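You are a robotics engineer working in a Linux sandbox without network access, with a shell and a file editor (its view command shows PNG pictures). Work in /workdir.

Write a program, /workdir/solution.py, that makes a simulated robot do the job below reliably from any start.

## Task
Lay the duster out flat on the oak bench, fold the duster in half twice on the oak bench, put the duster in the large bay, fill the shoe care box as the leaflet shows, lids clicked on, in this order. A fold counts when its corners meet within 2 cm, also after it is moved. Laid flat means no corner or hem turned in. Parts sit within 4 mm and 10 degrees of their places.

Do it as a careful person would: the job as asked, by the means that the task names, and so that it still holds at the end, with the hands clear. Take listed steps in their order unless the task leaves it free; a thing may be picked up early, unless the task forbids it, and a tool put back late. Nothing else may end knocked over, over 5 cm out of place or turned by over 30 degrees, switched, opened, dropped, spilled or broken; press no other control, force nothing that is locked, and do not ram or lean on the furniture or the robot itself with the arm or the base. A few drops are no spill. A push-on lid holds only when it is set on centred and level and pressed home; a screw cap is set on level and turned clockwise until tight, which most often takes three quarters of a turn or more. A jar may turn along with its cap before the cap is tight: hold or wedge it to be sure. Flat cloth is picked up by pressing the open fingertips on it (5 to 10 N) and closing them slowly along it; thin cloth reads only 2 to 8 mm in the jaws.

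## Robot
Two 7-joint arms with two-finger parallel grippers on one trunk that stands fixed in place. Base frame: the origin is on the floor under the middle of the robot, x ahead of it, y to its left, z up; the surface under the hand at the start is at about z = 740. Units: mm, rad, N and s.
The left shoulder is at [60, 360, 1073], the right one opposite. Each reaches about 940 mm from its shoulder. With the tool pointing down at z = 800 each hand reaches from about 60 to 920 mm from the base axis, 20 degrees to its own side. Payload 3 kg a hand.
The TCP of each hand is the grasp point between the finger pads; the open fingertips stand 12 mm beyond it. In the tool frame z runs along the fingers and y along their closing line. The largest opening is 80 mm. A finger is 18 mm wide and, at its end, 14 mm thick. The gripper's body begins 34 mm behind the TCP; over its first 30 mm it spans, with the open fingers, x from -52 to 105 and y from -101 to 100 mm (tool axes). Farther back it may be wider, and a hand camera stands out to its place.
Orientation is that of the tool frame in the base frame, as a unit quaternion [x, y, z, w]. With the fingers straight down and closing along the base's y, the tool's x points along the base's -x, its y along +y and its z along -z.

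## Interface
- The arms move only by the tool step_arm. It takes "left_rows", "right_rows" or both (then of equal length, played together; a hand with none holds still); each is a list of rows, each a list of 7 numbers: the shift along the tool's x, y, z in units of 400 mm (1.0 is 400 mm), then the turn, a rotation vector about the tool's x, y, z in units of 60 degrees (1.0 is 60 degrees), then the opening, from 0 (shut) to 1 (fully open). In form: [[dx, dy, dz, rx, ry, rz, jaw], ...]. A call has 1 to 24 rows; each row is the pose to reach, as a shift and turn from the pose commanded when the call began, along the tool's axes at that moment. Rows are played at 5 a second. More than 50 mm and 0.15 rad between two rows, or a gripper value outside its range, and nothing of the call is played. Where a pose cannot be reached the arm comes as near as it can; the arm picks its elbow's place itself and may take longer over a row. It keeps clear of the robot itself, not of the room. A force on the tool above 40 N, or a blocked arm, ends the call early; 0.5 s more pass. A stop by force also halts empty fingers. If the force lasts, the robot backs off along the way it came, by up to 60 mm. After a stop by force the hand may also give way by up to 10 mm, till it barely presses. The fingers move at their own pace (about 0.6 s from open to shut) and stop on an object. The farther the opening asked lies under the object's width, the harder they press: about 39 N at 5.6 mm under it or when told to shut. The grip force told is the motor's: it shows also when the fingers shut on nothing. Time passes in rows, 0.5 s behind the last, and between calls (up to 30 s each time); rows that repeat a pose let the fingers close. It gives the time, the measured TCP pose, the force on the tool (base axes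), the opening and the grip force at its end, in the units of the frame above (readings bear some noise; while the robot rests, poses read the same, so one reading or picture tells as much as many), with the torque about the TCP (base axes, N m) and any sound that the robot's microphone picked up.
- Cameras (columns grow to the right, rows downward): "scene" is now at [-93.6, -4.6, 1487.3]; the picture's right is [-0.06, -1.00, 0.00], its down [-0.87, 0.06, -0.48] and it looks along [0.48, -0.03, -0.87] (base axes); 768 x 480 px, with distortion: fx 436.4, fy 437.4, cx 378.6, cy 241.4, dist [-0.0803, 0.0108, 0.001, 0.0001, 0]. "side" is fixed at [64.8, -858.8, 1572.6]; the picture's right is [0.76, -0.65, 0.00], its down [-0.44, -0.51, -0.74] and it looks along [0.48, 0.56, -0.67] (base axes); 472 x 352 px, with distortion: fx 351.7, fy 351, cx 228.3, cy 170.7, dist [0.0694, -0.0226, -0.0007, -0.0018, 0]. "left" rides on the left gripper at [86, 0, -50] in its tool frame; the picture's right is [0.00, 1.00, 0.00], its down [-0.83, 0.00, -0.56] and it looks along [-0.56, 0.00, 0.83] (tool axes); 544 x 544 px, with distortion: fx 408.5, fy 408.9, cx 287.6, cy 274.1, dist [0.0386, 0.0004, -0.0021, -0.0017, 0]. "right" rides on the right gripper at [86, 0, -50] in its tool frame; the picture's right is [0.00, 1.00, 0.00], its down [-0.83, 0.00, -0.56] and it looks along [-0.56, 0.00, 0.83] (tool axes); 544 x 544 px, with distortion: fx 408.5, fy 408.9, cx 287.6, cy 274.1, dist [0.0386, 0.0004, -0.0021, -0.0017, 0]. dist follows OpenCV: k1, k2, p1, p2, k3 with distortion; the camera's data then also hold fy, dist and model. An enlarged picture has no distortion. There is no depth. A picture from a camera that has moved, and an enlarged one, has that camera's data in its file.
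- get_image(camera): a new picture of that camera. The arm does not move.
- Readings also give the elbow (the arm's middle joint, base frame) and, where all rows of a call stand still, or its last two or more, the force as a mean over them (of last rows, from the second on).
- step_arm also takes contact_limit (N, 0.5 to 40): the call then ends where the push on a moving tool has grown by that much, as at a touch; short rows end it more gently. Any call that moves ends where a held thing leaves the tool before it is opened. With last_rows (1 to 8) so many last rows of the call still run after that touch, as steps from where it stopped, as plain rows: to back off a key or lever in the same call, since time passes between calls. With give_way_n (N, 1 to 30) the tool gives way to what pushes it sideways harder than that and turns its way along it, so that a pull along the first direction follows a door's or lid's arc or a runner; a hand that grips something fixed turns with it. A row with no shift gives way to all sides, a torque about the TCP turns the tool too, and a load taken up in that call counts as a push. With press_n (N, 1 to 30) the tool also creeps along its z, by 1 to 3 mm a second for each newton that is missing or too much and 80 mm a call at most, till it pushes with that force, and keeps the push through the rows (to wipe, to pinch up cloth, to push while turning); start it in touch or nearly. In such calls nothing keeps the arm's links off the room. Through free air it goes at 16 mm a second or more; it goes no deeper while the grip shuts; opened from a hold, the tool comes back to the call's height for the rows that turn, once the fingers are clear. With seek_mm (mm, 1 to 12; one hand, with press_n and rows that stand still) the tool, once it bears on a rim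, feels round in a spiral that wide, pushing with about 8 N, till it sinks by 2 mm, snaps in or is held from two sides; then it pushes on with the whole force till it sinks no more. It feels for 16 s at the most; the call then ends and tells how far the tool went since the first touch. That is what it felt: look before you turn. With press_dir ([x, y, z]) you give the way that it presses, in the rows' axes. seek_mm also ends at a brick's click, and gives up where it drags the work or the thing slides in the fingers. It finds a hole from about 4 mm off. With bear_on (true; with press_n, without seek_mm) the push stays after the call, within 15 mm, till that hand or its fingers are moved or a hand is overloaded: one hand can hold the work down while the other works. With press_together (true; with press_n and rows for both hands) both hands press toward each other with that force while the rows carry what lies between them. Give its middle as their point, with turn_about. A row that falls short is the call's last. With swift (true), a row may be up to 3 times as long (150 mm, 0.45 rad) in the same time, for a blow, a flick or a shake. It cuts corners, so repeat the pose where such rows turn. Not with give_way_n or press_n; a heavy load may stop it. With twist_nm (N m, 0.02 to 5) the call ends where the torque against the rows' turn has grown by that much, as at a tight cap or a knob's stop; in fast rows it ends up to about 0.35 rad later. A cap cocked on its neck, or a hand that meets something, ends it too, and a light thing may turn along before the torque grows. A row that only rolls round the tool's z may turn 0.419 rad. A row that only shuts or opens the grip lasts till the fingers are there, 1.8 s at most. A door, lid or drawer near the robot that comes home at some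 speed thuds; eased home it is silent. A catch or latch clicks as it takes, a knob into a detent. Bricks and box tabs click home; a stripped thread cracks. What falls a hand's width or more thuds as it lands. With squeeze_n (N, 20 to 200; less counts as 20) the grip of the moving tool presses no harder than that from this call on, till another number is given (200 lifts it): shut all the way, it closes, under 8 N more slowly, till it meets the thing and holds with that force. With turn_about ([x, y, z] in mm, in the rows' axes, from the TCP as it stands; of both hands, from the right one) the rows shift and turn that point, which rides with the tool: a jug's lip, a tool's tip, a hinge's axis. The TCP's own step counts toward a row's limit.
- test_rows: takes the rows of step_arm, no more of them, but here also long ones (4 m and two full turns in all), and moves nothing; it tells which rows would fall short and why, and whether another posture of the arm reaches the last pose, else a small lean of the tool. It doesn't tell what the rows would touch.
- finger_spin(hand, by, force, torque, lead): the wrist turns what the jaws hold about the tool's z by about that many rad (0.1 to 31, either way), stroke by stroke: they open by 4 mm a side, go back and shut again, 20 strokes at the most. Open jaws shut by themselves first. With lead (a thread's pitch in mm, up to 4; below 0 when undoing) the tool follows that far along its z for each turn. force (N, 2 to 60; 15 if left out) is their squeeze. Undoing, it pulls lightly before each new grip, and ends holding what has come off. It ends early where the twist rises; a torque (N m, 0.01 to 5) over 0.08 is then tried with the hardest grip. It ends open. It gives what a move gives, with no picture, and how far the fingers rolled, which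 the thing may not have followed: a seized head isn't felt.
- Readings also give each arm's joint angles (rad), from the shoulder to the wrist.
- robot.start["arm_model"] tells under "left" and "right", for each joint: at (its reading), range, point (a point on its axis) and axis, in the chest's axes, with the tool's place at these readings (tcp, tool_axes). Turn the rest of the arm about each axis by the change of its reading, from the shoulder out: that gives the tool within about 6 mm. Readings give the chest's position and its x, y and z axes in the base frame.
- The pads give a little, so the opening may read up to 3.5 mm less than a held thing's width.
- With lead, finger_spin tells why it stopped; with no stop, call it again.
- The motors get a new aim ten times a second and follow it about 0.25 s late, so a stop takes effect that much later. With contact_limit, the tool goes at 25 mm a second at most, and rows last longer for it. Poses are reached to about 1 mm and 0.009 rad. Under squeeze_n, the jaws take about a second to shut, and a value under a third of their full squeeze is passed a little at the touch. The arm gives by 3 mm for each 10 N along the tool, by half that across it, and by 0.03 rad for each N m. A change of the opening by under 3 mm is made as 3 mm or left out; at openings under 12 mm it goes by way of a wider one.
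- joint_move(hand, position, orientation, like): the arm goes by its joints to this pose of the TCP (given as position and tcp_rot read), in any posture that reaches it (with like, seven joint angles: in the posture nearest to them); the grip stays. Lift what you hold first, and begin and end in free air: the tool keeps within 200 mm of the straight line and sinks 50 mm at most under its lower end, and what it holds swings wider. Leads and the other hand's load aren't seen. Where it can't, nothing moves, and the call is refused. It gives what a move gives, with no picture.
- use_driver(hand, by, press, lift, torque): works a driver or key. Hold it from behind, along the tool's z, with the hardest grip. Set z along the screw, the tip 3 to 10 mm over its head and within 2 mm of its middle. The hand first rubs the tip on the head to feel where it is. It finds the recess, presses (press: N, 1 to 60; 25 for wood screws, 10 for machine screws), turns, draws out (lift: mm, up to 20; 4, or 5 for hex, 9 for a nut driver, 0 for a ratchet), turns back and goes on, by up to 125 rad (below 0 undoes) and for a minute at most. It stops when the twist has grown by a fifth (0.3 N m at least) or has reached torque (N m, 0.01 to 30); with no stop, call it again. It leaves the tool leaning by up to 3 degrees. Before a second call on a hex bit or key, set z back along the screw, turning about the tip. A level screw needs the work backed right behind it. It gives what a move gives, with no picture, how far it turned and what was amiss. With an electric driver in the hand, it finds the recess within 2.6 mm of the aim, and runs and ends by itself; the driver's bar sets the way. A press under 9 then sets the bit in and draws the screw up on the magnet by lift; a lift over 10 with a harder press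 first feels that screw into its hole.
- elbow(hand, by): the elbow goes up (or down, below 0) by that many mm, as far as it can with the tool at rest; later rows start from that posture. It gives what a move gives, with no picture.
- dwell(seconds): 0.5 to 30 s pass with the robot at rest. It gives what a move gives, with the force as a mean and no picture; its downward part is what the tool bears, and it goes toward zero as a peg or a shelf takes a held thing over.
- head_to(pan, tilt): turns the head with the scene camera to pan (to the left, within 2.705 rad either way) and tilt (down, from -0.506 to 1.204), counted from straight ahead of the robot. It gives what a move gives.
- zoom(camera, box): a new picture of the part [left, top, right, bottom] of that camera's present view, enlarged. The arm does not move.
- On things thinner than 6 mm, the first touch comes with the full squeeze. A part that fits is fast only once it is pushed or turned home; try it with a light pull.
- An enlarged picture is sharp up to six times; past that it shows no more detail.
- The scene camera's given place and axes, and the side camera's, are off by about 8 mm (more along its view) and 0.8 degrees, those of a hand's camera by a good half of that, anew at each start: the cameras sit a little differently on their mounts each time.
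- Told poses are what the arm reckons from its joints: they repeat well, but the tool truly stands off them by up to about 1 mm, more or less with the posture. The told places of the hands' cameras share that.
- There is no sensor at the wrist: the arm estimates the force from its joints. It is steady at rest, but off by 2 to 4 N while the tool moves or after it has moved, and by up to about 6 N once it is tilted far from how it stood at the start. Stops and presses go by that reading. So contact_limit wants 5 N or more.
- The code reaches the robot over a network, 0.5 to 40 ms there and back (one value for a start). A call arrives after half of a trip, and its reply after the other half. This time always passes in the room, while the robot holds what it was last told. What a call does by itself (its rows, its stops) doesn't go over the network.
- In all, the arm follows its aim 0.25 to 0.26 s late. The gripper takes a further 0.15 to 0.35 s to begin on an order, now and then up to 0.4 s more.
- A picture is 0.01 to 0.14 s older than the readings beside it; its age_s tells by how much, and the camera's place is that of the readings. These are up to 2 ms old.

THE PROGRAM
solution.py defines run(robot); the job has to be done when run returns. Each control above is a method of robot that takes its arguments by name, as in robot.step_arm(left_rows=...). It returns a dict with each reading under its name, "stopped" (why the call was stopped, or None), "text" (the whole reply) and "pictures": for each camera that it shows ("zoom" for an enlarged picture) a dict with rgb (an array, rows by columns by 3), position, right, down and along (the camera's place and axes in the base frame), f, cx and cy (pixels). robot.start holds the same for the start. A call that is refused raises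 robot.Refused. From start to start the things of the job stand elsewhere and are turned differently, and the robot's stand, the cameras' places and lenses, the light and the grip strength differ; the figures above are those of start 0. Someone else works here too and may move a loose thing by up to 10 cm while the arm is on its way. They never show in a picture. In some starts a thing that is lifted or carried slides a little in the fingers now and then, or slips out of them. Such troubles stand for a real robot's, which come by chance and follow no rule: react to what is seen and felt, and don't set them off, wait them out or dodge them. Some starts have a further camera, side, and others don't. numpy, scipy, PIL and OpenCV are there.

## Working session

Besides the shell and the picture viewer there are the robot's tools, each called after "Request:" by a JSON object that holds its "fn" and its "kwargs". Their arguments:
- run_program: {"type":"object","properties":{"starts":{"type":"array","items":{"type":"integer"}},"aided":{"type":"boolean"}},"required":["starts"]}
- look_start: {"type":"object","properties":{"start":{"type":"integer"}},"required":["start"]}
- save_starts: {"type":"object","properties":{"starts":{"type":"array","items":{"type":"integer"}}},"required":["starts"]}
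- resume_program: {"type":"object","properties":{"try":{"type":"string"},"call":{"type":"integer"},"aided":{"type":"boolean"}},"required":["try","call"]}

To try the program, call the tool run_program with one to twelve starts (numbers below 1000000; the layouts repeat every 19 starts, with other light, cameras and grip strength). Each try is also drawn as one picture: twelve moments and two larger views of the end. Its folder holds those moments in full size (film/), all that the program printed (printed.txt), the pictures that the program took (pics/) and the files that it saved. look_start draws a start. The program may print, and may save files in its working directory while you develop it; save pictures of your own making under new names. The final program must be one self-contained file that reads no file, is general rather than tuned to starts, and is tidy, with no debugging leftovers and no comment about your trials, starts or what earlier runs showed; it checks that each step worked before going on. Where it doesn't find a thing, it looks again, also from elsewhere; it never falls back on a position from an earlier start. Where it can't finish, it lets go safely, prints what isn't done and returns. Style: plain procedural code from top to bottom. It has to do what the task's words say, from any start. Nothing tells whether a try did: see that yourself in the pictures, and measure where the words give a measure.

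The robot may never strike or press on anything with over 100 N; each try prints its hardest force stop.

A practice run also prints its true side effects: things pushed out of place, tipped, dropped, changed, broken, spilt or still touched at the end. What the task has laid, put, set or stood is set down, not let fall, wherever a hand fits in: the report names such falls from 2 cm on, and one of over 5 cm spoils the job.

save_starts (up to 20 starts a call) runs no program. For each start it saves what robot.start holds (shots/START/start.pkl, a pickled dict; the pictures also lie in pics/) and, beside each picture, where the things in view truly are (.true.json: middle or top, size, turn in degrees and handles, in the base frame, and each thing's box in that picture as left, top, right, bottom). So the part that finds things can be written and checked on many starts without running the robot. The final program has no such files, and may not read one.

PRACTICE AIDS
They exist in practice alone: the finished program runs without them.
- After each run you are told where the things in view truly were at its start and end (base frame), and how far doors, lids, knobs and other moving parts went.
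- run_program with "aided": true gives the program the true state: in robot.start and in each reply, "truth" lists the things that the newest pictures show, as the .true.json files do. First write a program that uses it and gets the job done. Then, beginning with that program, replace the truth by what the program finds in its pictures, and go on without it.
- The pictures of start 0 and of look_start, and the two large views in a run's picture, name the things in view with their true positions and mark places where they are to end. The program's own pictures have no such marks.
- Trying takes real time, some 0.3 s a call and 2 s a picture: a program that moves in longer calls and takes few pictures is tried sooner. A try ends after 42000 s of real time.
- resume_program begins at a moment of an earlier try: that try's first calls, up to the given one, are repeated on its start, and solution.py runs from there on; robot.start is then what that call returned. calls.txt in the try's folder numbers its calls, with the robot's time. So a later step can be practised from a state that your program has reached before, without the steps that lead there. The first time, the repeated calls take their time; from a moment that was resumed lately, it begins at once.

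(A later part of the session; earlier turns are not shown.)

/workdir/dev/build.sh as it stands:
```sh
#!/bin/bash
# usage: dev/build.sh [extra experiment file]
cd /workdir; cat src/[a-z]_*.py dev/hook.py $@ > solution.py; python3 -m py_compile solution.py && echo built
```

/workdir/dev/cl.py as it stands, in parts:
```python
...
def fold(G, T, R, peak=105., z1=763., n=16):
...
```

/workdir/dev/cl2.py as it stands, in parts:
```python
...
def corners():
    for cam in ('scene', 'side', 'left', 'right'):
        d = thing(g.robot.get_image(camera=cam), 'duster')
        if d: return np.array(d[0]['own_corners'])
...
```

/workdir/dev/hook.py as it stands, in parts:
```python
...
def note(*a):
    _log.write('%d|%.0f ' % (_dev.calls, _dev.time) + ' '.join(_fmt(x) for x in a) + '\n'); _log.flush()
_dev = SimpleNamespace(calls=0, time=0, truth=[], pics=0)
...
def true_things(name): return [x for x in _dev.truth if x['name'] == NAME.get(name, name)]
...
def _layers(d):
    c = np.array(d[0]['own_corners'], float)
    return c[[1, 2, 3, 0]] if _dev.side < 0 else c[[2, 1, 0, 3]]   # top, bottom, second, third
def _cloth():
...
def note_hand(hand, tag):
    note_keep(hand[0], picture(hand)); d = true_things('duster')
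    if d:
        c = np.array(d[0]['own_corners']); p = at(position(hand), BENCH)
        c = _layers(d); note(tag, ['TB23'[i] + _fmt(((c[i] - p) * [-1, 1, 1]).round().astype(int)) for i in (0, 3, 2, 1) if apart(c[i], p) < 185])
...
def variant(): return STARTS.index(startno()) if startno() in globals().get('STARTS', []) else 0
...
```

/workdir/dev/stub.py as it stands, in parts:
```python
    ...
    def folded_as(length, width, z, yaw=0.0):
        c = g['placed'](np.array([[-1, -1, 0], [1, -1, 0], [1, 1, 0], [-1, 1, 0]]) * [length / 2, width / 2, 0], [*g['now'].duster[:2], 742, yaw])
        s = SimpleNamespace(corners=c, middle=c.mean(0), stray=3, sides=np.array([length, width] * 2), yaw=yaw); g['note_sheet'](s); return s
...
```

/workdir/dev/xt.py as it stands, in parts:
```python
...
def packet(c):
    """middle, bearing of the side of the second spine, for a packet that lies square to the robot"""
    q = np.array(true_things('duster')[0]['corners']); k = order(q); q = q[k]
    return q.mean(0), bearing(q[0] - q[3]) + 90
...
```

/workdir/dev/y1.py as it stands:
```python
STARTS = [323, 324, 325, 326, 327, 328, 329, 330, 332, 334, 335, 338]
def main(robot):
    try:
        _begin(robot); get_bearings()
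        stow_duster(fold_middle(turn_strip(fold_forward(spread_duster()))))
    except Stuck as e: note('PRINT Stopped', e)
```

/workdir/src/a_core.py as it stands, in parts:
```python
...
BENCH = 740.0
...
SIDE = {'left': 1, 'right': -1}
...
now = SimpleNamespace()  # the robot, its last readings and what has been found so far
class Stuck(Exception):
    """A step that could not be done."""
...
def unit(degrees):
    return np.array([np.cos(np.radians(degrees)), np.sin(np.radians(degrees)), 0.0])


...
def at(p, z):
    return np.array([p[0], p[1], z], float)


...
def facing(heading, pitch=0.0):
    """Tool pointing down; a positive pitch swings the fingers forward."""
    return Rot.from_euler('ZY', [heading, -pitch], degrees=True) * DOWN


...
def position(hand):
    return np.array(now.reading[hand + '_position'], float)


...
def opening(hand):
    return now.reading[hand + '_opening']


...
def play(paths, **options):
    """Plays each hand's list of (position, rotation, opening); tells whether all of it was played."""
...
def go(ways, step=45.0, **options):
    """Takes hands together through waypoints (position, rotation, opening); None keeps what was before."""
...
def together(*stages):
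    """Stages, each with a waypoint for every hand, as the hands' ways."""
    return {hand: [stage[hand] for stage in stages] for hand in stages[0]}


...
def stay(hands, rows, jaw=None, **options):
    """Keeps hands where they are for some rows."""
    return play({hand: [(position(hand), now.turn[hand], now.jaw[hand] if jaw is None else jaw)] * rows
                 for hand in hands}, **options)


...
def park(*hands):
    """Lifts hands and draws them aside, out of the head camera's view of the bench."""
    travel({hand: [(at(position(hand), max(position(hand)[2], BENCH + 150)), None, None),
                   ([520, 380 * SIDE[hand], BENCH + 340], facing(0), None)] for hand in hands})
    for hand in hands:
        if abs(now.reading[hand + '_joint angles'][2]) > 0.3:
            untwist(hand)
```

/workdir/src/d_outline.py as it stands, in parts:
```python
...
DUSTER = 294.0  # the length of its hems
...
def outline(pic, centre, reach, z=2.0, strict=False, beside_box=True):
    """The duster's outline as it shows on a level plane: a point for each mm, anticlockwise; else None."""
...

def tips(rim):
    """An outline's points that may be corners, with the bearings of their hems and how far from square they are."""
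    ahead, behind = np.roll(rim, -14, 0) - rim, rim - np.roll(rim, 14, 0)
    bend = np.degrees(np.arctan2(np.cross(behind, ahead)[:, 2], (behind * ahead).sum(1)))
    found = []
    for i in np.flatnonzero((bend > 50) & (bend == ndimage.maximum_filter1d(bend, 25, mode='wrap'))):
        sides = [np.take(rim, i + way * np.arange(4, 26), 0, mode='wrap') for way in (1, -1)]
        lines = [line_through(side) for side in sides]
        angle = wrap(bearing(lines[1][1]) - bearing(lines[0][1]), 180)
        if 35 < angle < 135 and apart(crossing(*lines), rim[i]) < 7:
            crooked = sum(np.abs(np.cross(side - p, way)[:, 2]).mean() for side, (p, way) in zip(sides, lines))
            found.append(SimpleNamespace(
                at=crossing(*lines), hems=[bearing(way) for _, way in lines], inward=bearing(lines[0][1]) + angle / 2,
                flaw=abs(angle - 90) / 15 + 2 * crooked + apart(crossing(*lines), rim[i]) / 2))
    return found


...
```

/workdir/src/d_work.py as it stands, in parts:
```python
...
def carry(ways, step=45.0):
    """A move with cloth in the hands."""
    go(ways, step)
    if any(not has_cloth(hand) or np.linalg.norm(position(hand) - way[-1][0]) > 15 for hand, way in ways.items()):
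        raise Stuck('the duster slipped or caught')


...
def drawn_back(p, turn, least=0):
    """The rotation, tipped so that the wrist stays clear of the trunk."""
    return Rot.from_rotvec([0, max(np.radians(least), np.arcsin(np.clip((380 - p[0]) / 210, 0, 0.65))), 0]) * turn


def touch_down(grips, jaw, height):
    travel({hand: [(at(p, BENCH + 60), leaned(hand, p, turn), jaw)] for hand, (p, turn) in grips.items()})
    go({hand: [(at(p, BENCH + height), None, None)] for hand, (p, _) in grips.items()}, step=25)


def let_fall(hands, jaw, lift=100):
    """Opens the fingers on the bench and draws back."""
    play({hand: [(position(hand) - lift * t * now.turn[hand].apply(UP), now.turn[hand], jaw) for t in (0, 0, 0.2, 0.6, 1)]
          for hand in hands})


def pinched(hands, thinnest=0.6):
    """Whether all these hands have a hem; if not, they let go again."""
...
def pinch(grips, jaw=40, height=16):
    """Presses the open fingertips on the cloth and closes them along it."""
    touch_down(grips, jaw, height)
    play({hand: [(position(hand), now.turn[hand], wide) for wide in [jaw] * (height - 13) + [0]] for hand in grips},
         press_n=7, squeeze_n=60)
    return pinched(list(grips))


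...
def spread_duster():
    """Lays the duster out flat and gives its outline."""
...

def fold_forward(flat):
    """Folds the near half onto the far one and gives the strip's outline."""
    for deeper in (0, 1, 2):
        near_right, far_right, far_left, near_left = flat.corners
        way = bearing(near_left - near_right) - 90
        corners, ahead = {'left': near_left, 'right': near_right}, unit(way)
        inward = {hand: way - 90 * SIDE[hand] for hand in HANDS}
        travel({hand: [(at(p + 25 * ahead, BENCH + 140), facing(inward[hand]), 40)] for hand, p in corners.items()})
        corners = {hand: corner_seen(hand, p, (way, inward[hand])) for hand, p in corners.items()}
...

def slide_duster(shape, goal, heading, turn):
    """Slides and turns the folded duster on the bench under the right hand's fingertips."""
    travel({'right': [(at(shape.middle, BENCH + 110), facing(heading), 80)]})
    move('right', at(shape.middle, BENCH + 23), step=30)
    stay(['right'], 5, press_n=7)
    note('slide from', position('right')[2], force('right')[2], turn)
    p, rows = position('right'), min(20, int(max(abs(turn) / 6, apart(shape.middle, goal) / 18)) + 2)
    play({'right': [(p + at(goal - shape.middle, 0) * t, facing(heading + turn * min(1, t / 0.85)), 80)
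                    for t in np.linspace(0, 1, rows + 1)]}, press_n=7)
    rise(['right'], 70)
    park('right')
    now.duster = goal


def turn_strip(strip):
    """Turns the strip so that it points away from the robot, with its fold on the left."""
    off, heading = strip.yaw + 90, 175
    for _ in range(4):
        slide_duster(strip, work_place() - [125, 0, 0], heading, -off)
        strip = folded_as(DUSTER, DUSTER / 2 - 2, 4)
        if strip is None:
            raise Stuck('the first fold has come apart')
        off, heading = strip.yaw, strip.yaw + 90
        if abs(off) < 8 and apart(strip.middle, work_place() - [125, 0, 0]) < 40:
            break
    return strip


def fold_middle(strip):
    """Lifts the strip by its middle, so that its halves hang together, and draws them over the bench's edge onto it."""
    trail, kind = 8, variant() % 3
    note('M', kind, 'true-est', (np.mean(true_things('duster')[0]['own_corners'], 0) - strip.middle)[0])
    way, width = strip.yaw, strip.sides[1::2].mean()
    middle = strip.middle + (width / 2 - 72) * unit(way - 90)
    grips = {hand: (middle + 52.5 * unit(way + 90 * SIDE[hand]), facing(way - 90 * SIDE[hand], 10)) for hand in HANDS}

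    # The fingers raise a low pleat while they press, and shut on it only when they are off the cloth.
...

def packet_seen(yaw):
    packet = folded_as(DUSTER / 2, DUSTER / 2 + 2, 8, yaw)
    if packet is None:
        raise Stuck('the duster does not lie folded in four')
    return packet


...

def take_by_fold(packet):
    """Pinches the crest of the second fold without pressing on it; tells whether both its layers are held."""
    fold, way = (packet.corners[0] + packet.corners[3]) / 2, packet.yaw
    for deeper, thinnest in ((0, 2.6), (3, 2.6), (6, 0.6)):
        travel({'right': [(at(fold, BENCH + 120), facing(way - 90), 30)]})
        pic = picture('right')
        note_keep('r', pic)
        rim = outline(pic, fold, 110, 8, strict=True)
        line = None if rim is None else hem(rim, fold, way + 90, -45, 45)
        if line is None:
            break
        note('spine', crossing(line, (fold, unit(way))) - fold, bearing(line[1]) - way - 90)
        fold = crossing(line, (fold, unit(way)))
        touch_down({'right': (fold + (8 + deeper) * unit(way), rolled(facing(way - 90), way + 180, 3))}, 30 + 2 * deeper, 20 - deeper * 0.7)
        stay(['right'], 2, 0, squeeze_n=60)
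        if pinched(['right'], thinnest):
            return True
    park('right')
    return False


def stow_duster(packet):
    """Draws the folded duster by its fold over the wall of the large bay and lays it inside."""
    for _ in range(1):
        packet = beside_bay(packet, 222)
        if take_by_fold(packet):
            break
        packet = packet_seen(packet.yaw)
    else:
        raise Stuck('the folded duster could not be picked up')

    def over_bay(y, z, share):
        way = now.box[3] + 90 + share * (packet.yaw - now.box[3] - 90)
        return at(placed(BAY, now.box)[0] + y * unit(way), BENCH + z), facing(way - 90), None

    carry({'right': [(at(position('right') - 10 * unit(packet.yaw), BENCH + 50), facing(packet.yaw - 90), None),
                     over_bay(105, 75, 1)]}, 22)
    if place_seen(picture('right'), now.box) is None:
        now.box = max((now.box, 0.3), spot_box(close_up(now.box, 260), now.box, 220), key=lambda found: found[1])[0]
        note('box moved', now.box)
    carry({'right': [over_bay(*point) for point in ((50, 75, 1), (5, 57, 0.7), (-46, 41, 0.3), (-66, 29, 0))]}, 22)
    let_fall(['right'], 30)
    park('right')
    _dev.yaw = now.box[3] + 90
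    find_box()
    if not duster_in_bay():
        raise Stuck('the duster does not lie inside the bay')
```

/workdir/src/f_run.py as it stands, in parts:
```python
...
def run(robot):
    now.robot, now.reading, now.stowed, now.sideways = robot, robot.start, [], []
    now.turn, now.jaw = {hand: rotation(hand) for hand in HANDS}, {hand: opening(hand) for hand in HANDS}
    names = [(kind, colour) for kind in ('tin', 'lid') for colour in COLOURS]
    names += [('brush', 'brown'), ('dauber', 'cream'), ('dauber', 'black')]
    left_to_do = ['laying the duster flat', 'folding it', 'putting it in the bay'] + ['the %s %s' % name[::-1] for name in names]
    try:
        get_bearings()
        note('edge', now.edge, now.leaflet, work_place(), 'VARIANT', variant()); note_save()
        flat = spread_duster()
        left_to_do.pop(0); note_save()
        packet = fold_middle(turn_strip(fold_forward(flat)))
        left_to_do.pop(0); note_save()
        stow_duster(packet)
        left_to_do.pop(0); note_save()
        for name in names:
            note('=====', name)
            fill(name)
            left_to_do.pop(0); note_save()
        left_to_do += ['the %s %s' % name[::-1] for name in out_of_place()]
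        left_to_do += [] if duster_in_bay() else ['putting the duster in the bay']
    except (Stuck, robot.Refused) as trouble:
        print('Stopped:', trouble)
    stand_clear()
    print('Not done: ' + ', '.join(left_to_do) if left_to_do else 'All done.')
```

View /workdir/tmp/m.png

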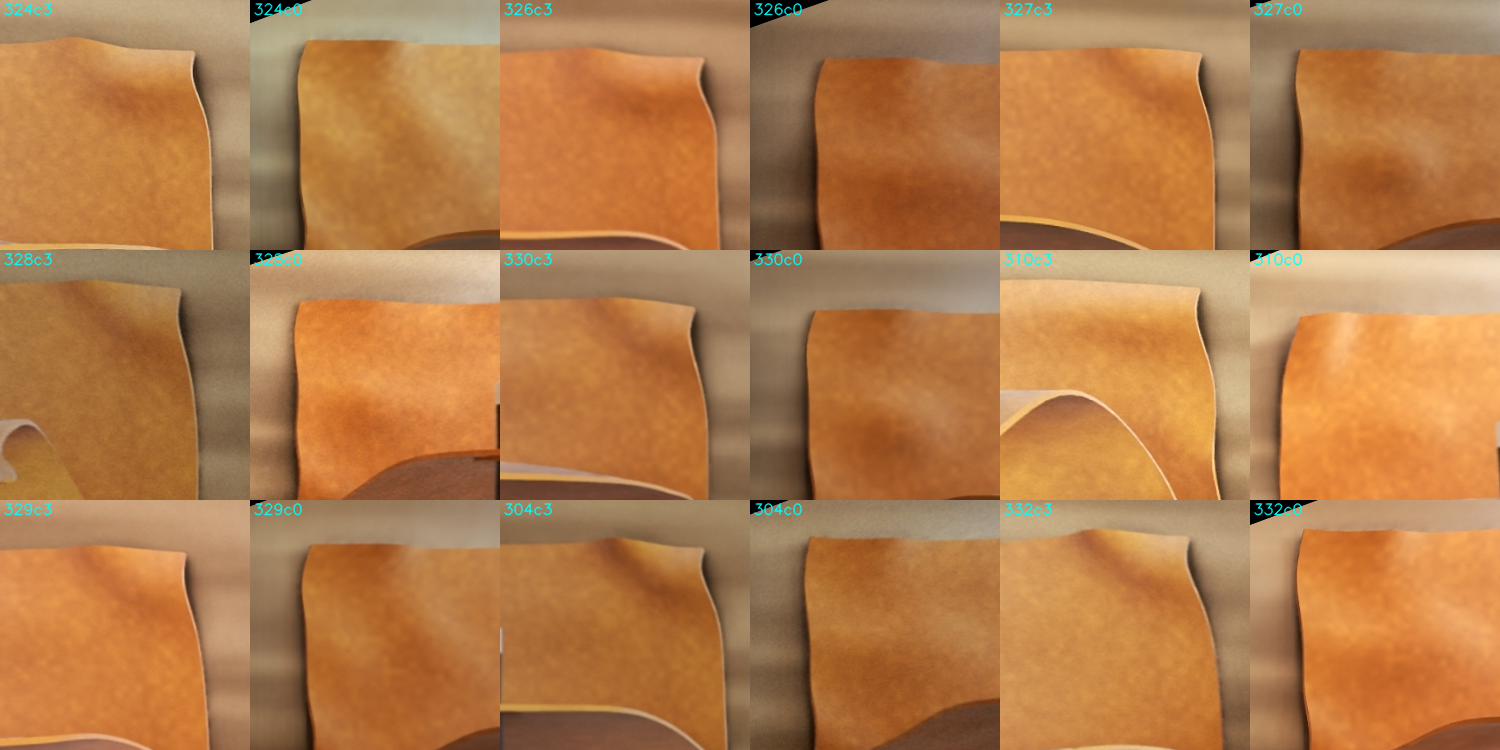

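```bash
cd /workdir && cp src/d_work.py dev/d_work_060.py.txt && sed -n '/^def turn_strip/,/^def fold_middle/p' dev/d_work_056.py.txt && python3 - <<'E'
import re
s=open('src/d_work.py').read()
a=s.index("def fold_forward"); b=s.index("def slide_duster")
s=s[:a]+s[b:]
a=s.index("def fold_middle"); b=s.index("def packet_seen")
s=s[:a]+'''def fold(shape, pitch, trail):
    """Lifts the duster by its middle, so that its halves hang together, and draws them over the bench's edge onto it."""
    note('M', pitch, trail, 'true-est', (np.mean(true_things('duster')[0]['own_corners'], 0) - shape.middle)[0])
    way, half = shape.yaw, shape.sides[1::2].mean() / 2 - 21
    touch_down({hand: (shape.middle + half * unit(way + 90 * SIDE[hand]), facing(way - 90 * SIDE[hand], pitch))
                for hand in HANDS}, 80, 21)

    # The fingers raise a tall pleat while they press, and shut on it only when they are off the bench.
    stay(HANDS, 6, press_n=7)
    play({hand: [(position(hand), now.turn[hand], jaw) for jaw in (80, 13)] for hand in HANDS}, press_n=7, squeeze_n=60)
    note_hand('right', 'closed1')
    go({hand: [(at(position(hand), BENCH + 26), None, max(13, opening(hand)))] for hand in HANDS})
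    stay(HANDS, 2, 0, squeeze_n=60)
    note_hand('right', 'closed2')
    if not pinched(HANDS):
        raise Stuck("the duster's middle could not be picked up")
    x, y, _ = (position('left') + position('right')) / 2

    def held_at(x, y, z, way=0.0, least=0):
        return {hand: (p, drawn_back(p, facing(way - 90 * SIDE[hand], pitch), least), None)
                for hand in HANDS for p in [at([x, y, 0] + half * unit(way + 90 * SIDE[hand]), BENCH + z)]}

    lane = max(y, -75) if pitch else y
    carry(together(held_at(x, y, 90, way), held_at(x, y, 175, way), held_at(now.edge - 28, lane, 175, 0, trail)), 25)
    note_hand('right', 'hang'); note([opening(hand) for hand in HANDS])
    way = ((-28, 95), (0, 78), (60, 65), (185, 45), (220, 28))
    carry(together(*(held_at(now.edge + x, lane, z, 0, trail) for x, z in way)), 18)
    note_hand('right', 'landed2')
    let_fall(HANDS, 36)
    go({hand: [(position(hand) + [0, 30 * SIDE[hand], 40], None, 80)] for hand in HANDS})
    park(*HANDS)
    now.duster = np.array([now.edge + 175, lane, BENCH])


def fold_twice(flat):
    """Folds the duster, turns it and folds it again; gives its outline."""
    fold(flat, 0, 15)
    strip = folded_as(DUSTER / 2, DUSTER, 4)
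    if strip is None:
        raise Stuck('the first fold is not even')
    fold(turn_strip(strip), 10, (0, 8)[variant() % 2])
    return packet_seen(180)


'''+s[b:]
s=s.replace("off, heading = strip.yaw + 90, 175","off, heading = strip.yaw - 90, 0")
s=s.replace("fold, way = (packet.corners[0] + packet.corners[3]) / 2","crest, way = (packet.corners[0] + packet.corners[3]) / 2")
a=s.index("def take_by_fold"); b=s.index("def stow_duster")
t=s[a:b]; t=re.sub(r"(?<![_a-z ])fold\b","crest",t).replace(" fold, "," crest, ").replace("- fold,","- crest,").replace("  fold = ","  crest = ")
s=s[:a]+t+s[b:]
open('src/d_work.py','w').write(s)
s=open('src/f_run.py').read()
s=s.replace("fold_middle(turn_strip(fold_forward(flat)))","fold_twice(flat)")
open('src/f_run.py','w').write(s)
s=open('dev/hook.py').read()
s=s.replace("c[[1, 2, 3, 0]] if _dev.side < 0 else c[[2, 1, 0, 3]]","c[[1, 2, 3, 0]]")
open('dev/hook.py','w').write(s)
s=open('dev/y1.py').read()
s=re.sub(r"STARTS = .*","STARTS = [342, 343, 344, 345, 346, 347, 348, 349, 351, 353, 354, 357]",s).replace("fold_middle(turn_strip(fold_forward(spread_duster())))","fold_twice(spread_duster())")
open('dev/y1.py','w').write(s)
E
sed -n '/^def take_by_fold/,/^def stow_duster/p' src/d_work.py; grep -n "corner_seen\|rolled(" src/*.py; cat dev/stub.py | head -50
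```

```text
def turn_strip(strip):
    """Turns the strip so that it points away from the robot, with its fold on the right."""
    off = strip.yaw - 90
    for _ in range(4):
        slide_duster(strip, work_place() - [125, 0, 0], off + 90, -off)
        strip = folded_as(DUSTER, DUSTER / 2 - 2, 4)
        if strip is None:
            raise Stuck('the first fold has come apart')
        off = strip.yaw
        if abs(off) < 8 and apart(strip.middle, work_place() - [125, 0, 0]) < 40:
            break
    return strip


def fold_middle(strip):
def take_by_fold(packet):
    """Pinches the crest of the second fold without pressing on it; tells whether both its layers are held."""
    crest, way = (packet.corners[0] + packet.corners[3]) / 2, packet.yaw
    for deeper, thinnest in ((0, 2.6), (3, 2.6), (6, 0.6)):
        travel({'right': [(at(crest, BENCH + 120), facing(way - 90), 30)]})
        pic = picture('right')
        note_keep('r', pic)
        rim = outline(pic, crest, 110, 8, strict=True)
        line = None if rim is None else hem(rim, crest, way + 90, -45, 45)
        if line is None:
            break
        note('spine', crossing(line, (crest, unit(way))) - crest, bearing(line[1]) - way - 90)
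        crest = crossing(line, (crest, unit(way)))
        touch_down({'right': (crest + (8 + deeper) * unit(way), rolled(facing(way - 90), way + 180, 3))}, 30 + 2 * deeper, 20 - deeper * 0.7)
        stay(['right'], 2, 0, squeeze_n=60)
        if pinched(['right'], thinnest):
            return True
    park('right')
    return False


def stow_duster(packet):
src/d_outline.py:74:def corner_seen(hand, p, ways, begin=10, end=70):
src/d_work.py:16:def rolled(turn, way, degrees):
src/d_work.py:255:        touch_down({'right': (crest + (8 + deeper) * unit(way), rolled(facing(way - 90), way + 180, 3))}, 30 + 2 * deeper, 20 - deeper * 0.7)
"""kinematic mock with the perception stubbed out: catches python errors and row-limit violations"""
exec(open('/workdir/dev/replay.py').read().split("os.makedirs('/tmp/mockrun'")[0])
from types import SimpleNamespace
os.makedirs('/tmp/mockrun', exist_ok=True); os.chdir('/tmp/mockrun')
for start in sys.argv[2:]:
    os.environ['MOCK'] = start; m = Replay(sys.argv[1]); g = {}; exec(open('/workdir/solution.py').read(), g)
    rng = np.random.default_rng(int(start)); P = float(os.environ.get('P', 0)); bad = lambda: rng.random() < P
    def folded_as(length, width, z, yaw=0.0):
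        c = g['placed'](np.array([[-1, -1, 0], [1, -1, 0], [1, 1, 0], [-1, 1, 0]]) * [length / 2, width / 2, 0], [*g['now'].duster[:2], 742, yaw])
        s = SimpleNamespace(corners=c, middle=c.mean(0), stray=3, sides=np.array([length, width] * 2), yaw=yaw); g['note_sheet'](s); return s
    g['folded_as'] = folded_as; g['corner_seen'] = lambda hand, p, *a: None if bad() else np.array(p); g['hem'] = lambda rim, p, way, *a: None if bad() else (p, g['unit'](way))
    def after(name, result):
        real = g[name]
        def f(*a, **k):
            try: r = real(*a, **k)
            except g['Stuck']: r = None
            return result(r, *a)
        g[name] = f
    after('outline', lambda r, *a: np.zeros((5, 3)) if r is None and len(a) > 3 and a[3] == 8 else r)
    after('part_seen', lambda r, pic, kind, pose, *a: None if bad() else np.array(pose, float))
    after('place_seen', lambda r, pic, pose: None if bad() else np.array(pose, float))
    after('duster_in_bay', lambda r: True)
    g['find_box'] = g['look_at_bench'] = lambda: None; g['find_part'] = lambda name: 'dauber' in name[0] and abs(g['now'].parts[name][1]) < 200 and g['now'].parts.update({('fallen dauber', name[1]): np.r_[g['now'].parts.pop(name)[:2], 766, 200]})
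    g['holds'] = lambda hand, kind: g['now'].jaw[hand] == 0 and not bad()
    rep = m.rep; m.rep = lambda *a: dict(rep(*a), text='snap' if g['now'].jaw['right'] == 0 and m.st['right_position'][2] < 780 and len(g['now'].stowed) in (3, 4, 5) and not bad() else '')
    g['run'](m); print(start, 'ok', round(m.st['time'], 1), g['_dev'].calls)
    print(''.join(l[:200].rstrip('\n') + '\n' for l in open('log.txt').readlines()[-int(os.environ.get('N', 12)):]))
```

```bash
cd /workdir && python3 - <<'E'
s=open('src/d_work.py').read()
s=s.replace("off, heading = strip.yaw - 90, 0","off = strip.yaw - 90").replace("[125, 0, 0], heading, -off)","[125, 0, 0], off + 90, -off)").replace("off, heading = strip.yaw, strip.yaw + 90","off = strip.yaw")
open('src/d_work.py','w').write(s)
s=open('src/d_outline.py').read()
a=s.index("def corner_seen"); b=s.index("def tips")
open('src/d_outline.py','w').write(s[:a]+s[b:])
E
dev/build.sh dev/y1.py; N=30 P=0 timeout 300 python3 dev/stub.py 049_start133 342 2>&1 | tail -32 | cut -c1-150
```

```text
built
342 ok 150.8 125
45|40 span 292.0
53|55 OPEN 0.27 [[504,-127,757],[449,-74,741],[364,-21,741],[402,-136,746]] [[294,294,294,294],3,0]
53|55 M 0 15 true-est 13.8
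58|61 closed1 [T[-33,47,1],3[-88,-6,17],2[14,-15,6],B[52,100,1]]
61|63 closed2 [T[-33,47,1],3[-88,-6,17],2[14,-15,6],B[52,100,1]]
61|63 pinched [[left,[416.0,131.0,766.0],2.5],[right,[416.0,-121.0,766.0],2.5]]
64|67 hang [2[-184,-15,6],B[-146,100,1]]
64|67 [2.5,2.5]
66|72 landed2 [T[17,47,1],3[-38,-6,17],2[64,-15,6],B[102,100,1]]
69|77 OPEN 0.27 [[504,-127,757],[449,-74,741],[364,-21,741],[402,-136,746]] [[147,294,147,294],3,0]
72|83 slide from 763.0 0.00 90.0
75|91 OPEN 0.27 [[504,-127,757],[449,-74,741],[364,-21,741],[402,-136,746]] [[294,145,294,145],3,0]
75|91 M 10 0 true-est 3.8
80|97 closed1 [T[-23,-27,1],3[-78,-80,17],2[24,-89,6],B[62,26,1]]
83|99 closed2 [T[-23,-27,1],3[-78,-80,17],2[24,-89,6],B[62,26,1]]
83|99 pinched [[left,[426.0,56.5,766.0],2.5],[right,[426.0,-46.5,766.0],2.5]]
86|103 hang [B[-146,26,1]]
86|103 [2.5,2.5]
88|108 landed2 [T[17,-27,1],3[-38,-80,17],2[64,-89,6],B[102,26,1]]
91|114 OPEN 0.27 [[504,-127,757],[449,-74,741],[364,-21,741],[402,-136,746]] [[147,149,147,149],3,180]
94|119 slide from 763.0 0.00 -95.7
97|126 OPEN 0.27 [[504,-127,757],[449,-74,741],[364,-21,741],[402,-136,746]] [[147,149,147,149],3,84]
99|128 spine [0.00,0.00,0.00] 0.00
102|131 pinched [[right,[504.2,-251.6,760.0],2.5]]
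105|133 spine [0.00,0.00,0.00] 0.00
108|136 pinched [[right,[504.5,-248.6,757.9],2.5]]
111|138 spine [0.00,0.00,0.00] 0.00
114|141 pinched [[right,[504.8,-245.6,755.8],2.5]]
117|143 place 118 score 0.36 moved [-0.88,0.88,0.00,-0.57] true-est [0.45,0.57]
125|151 END real 16.3
```

```bash
cd /workdir && cat dev/y1.py && wc -l src/*.py solution.py
```

```text
STARTS = [342, 343, 344, 345, 346, 347, 348, 349, 351, 353, 354, 357]
def main(robot):
    try:
        _begin(robot); get_bearings()
        stow_duster(fold_twice(spread_duster()))
    except Stuck as e: note('PRINT Stopped', e)
   201 src/a_core.py
   143 src/b_see.py
   342 src/c_find.py
   145 src/d_outline.py
   288 src/d_work.py
   263 src/e_parts.py
    51 src/f_run.py
  1541 solution.py
  2974 total
```

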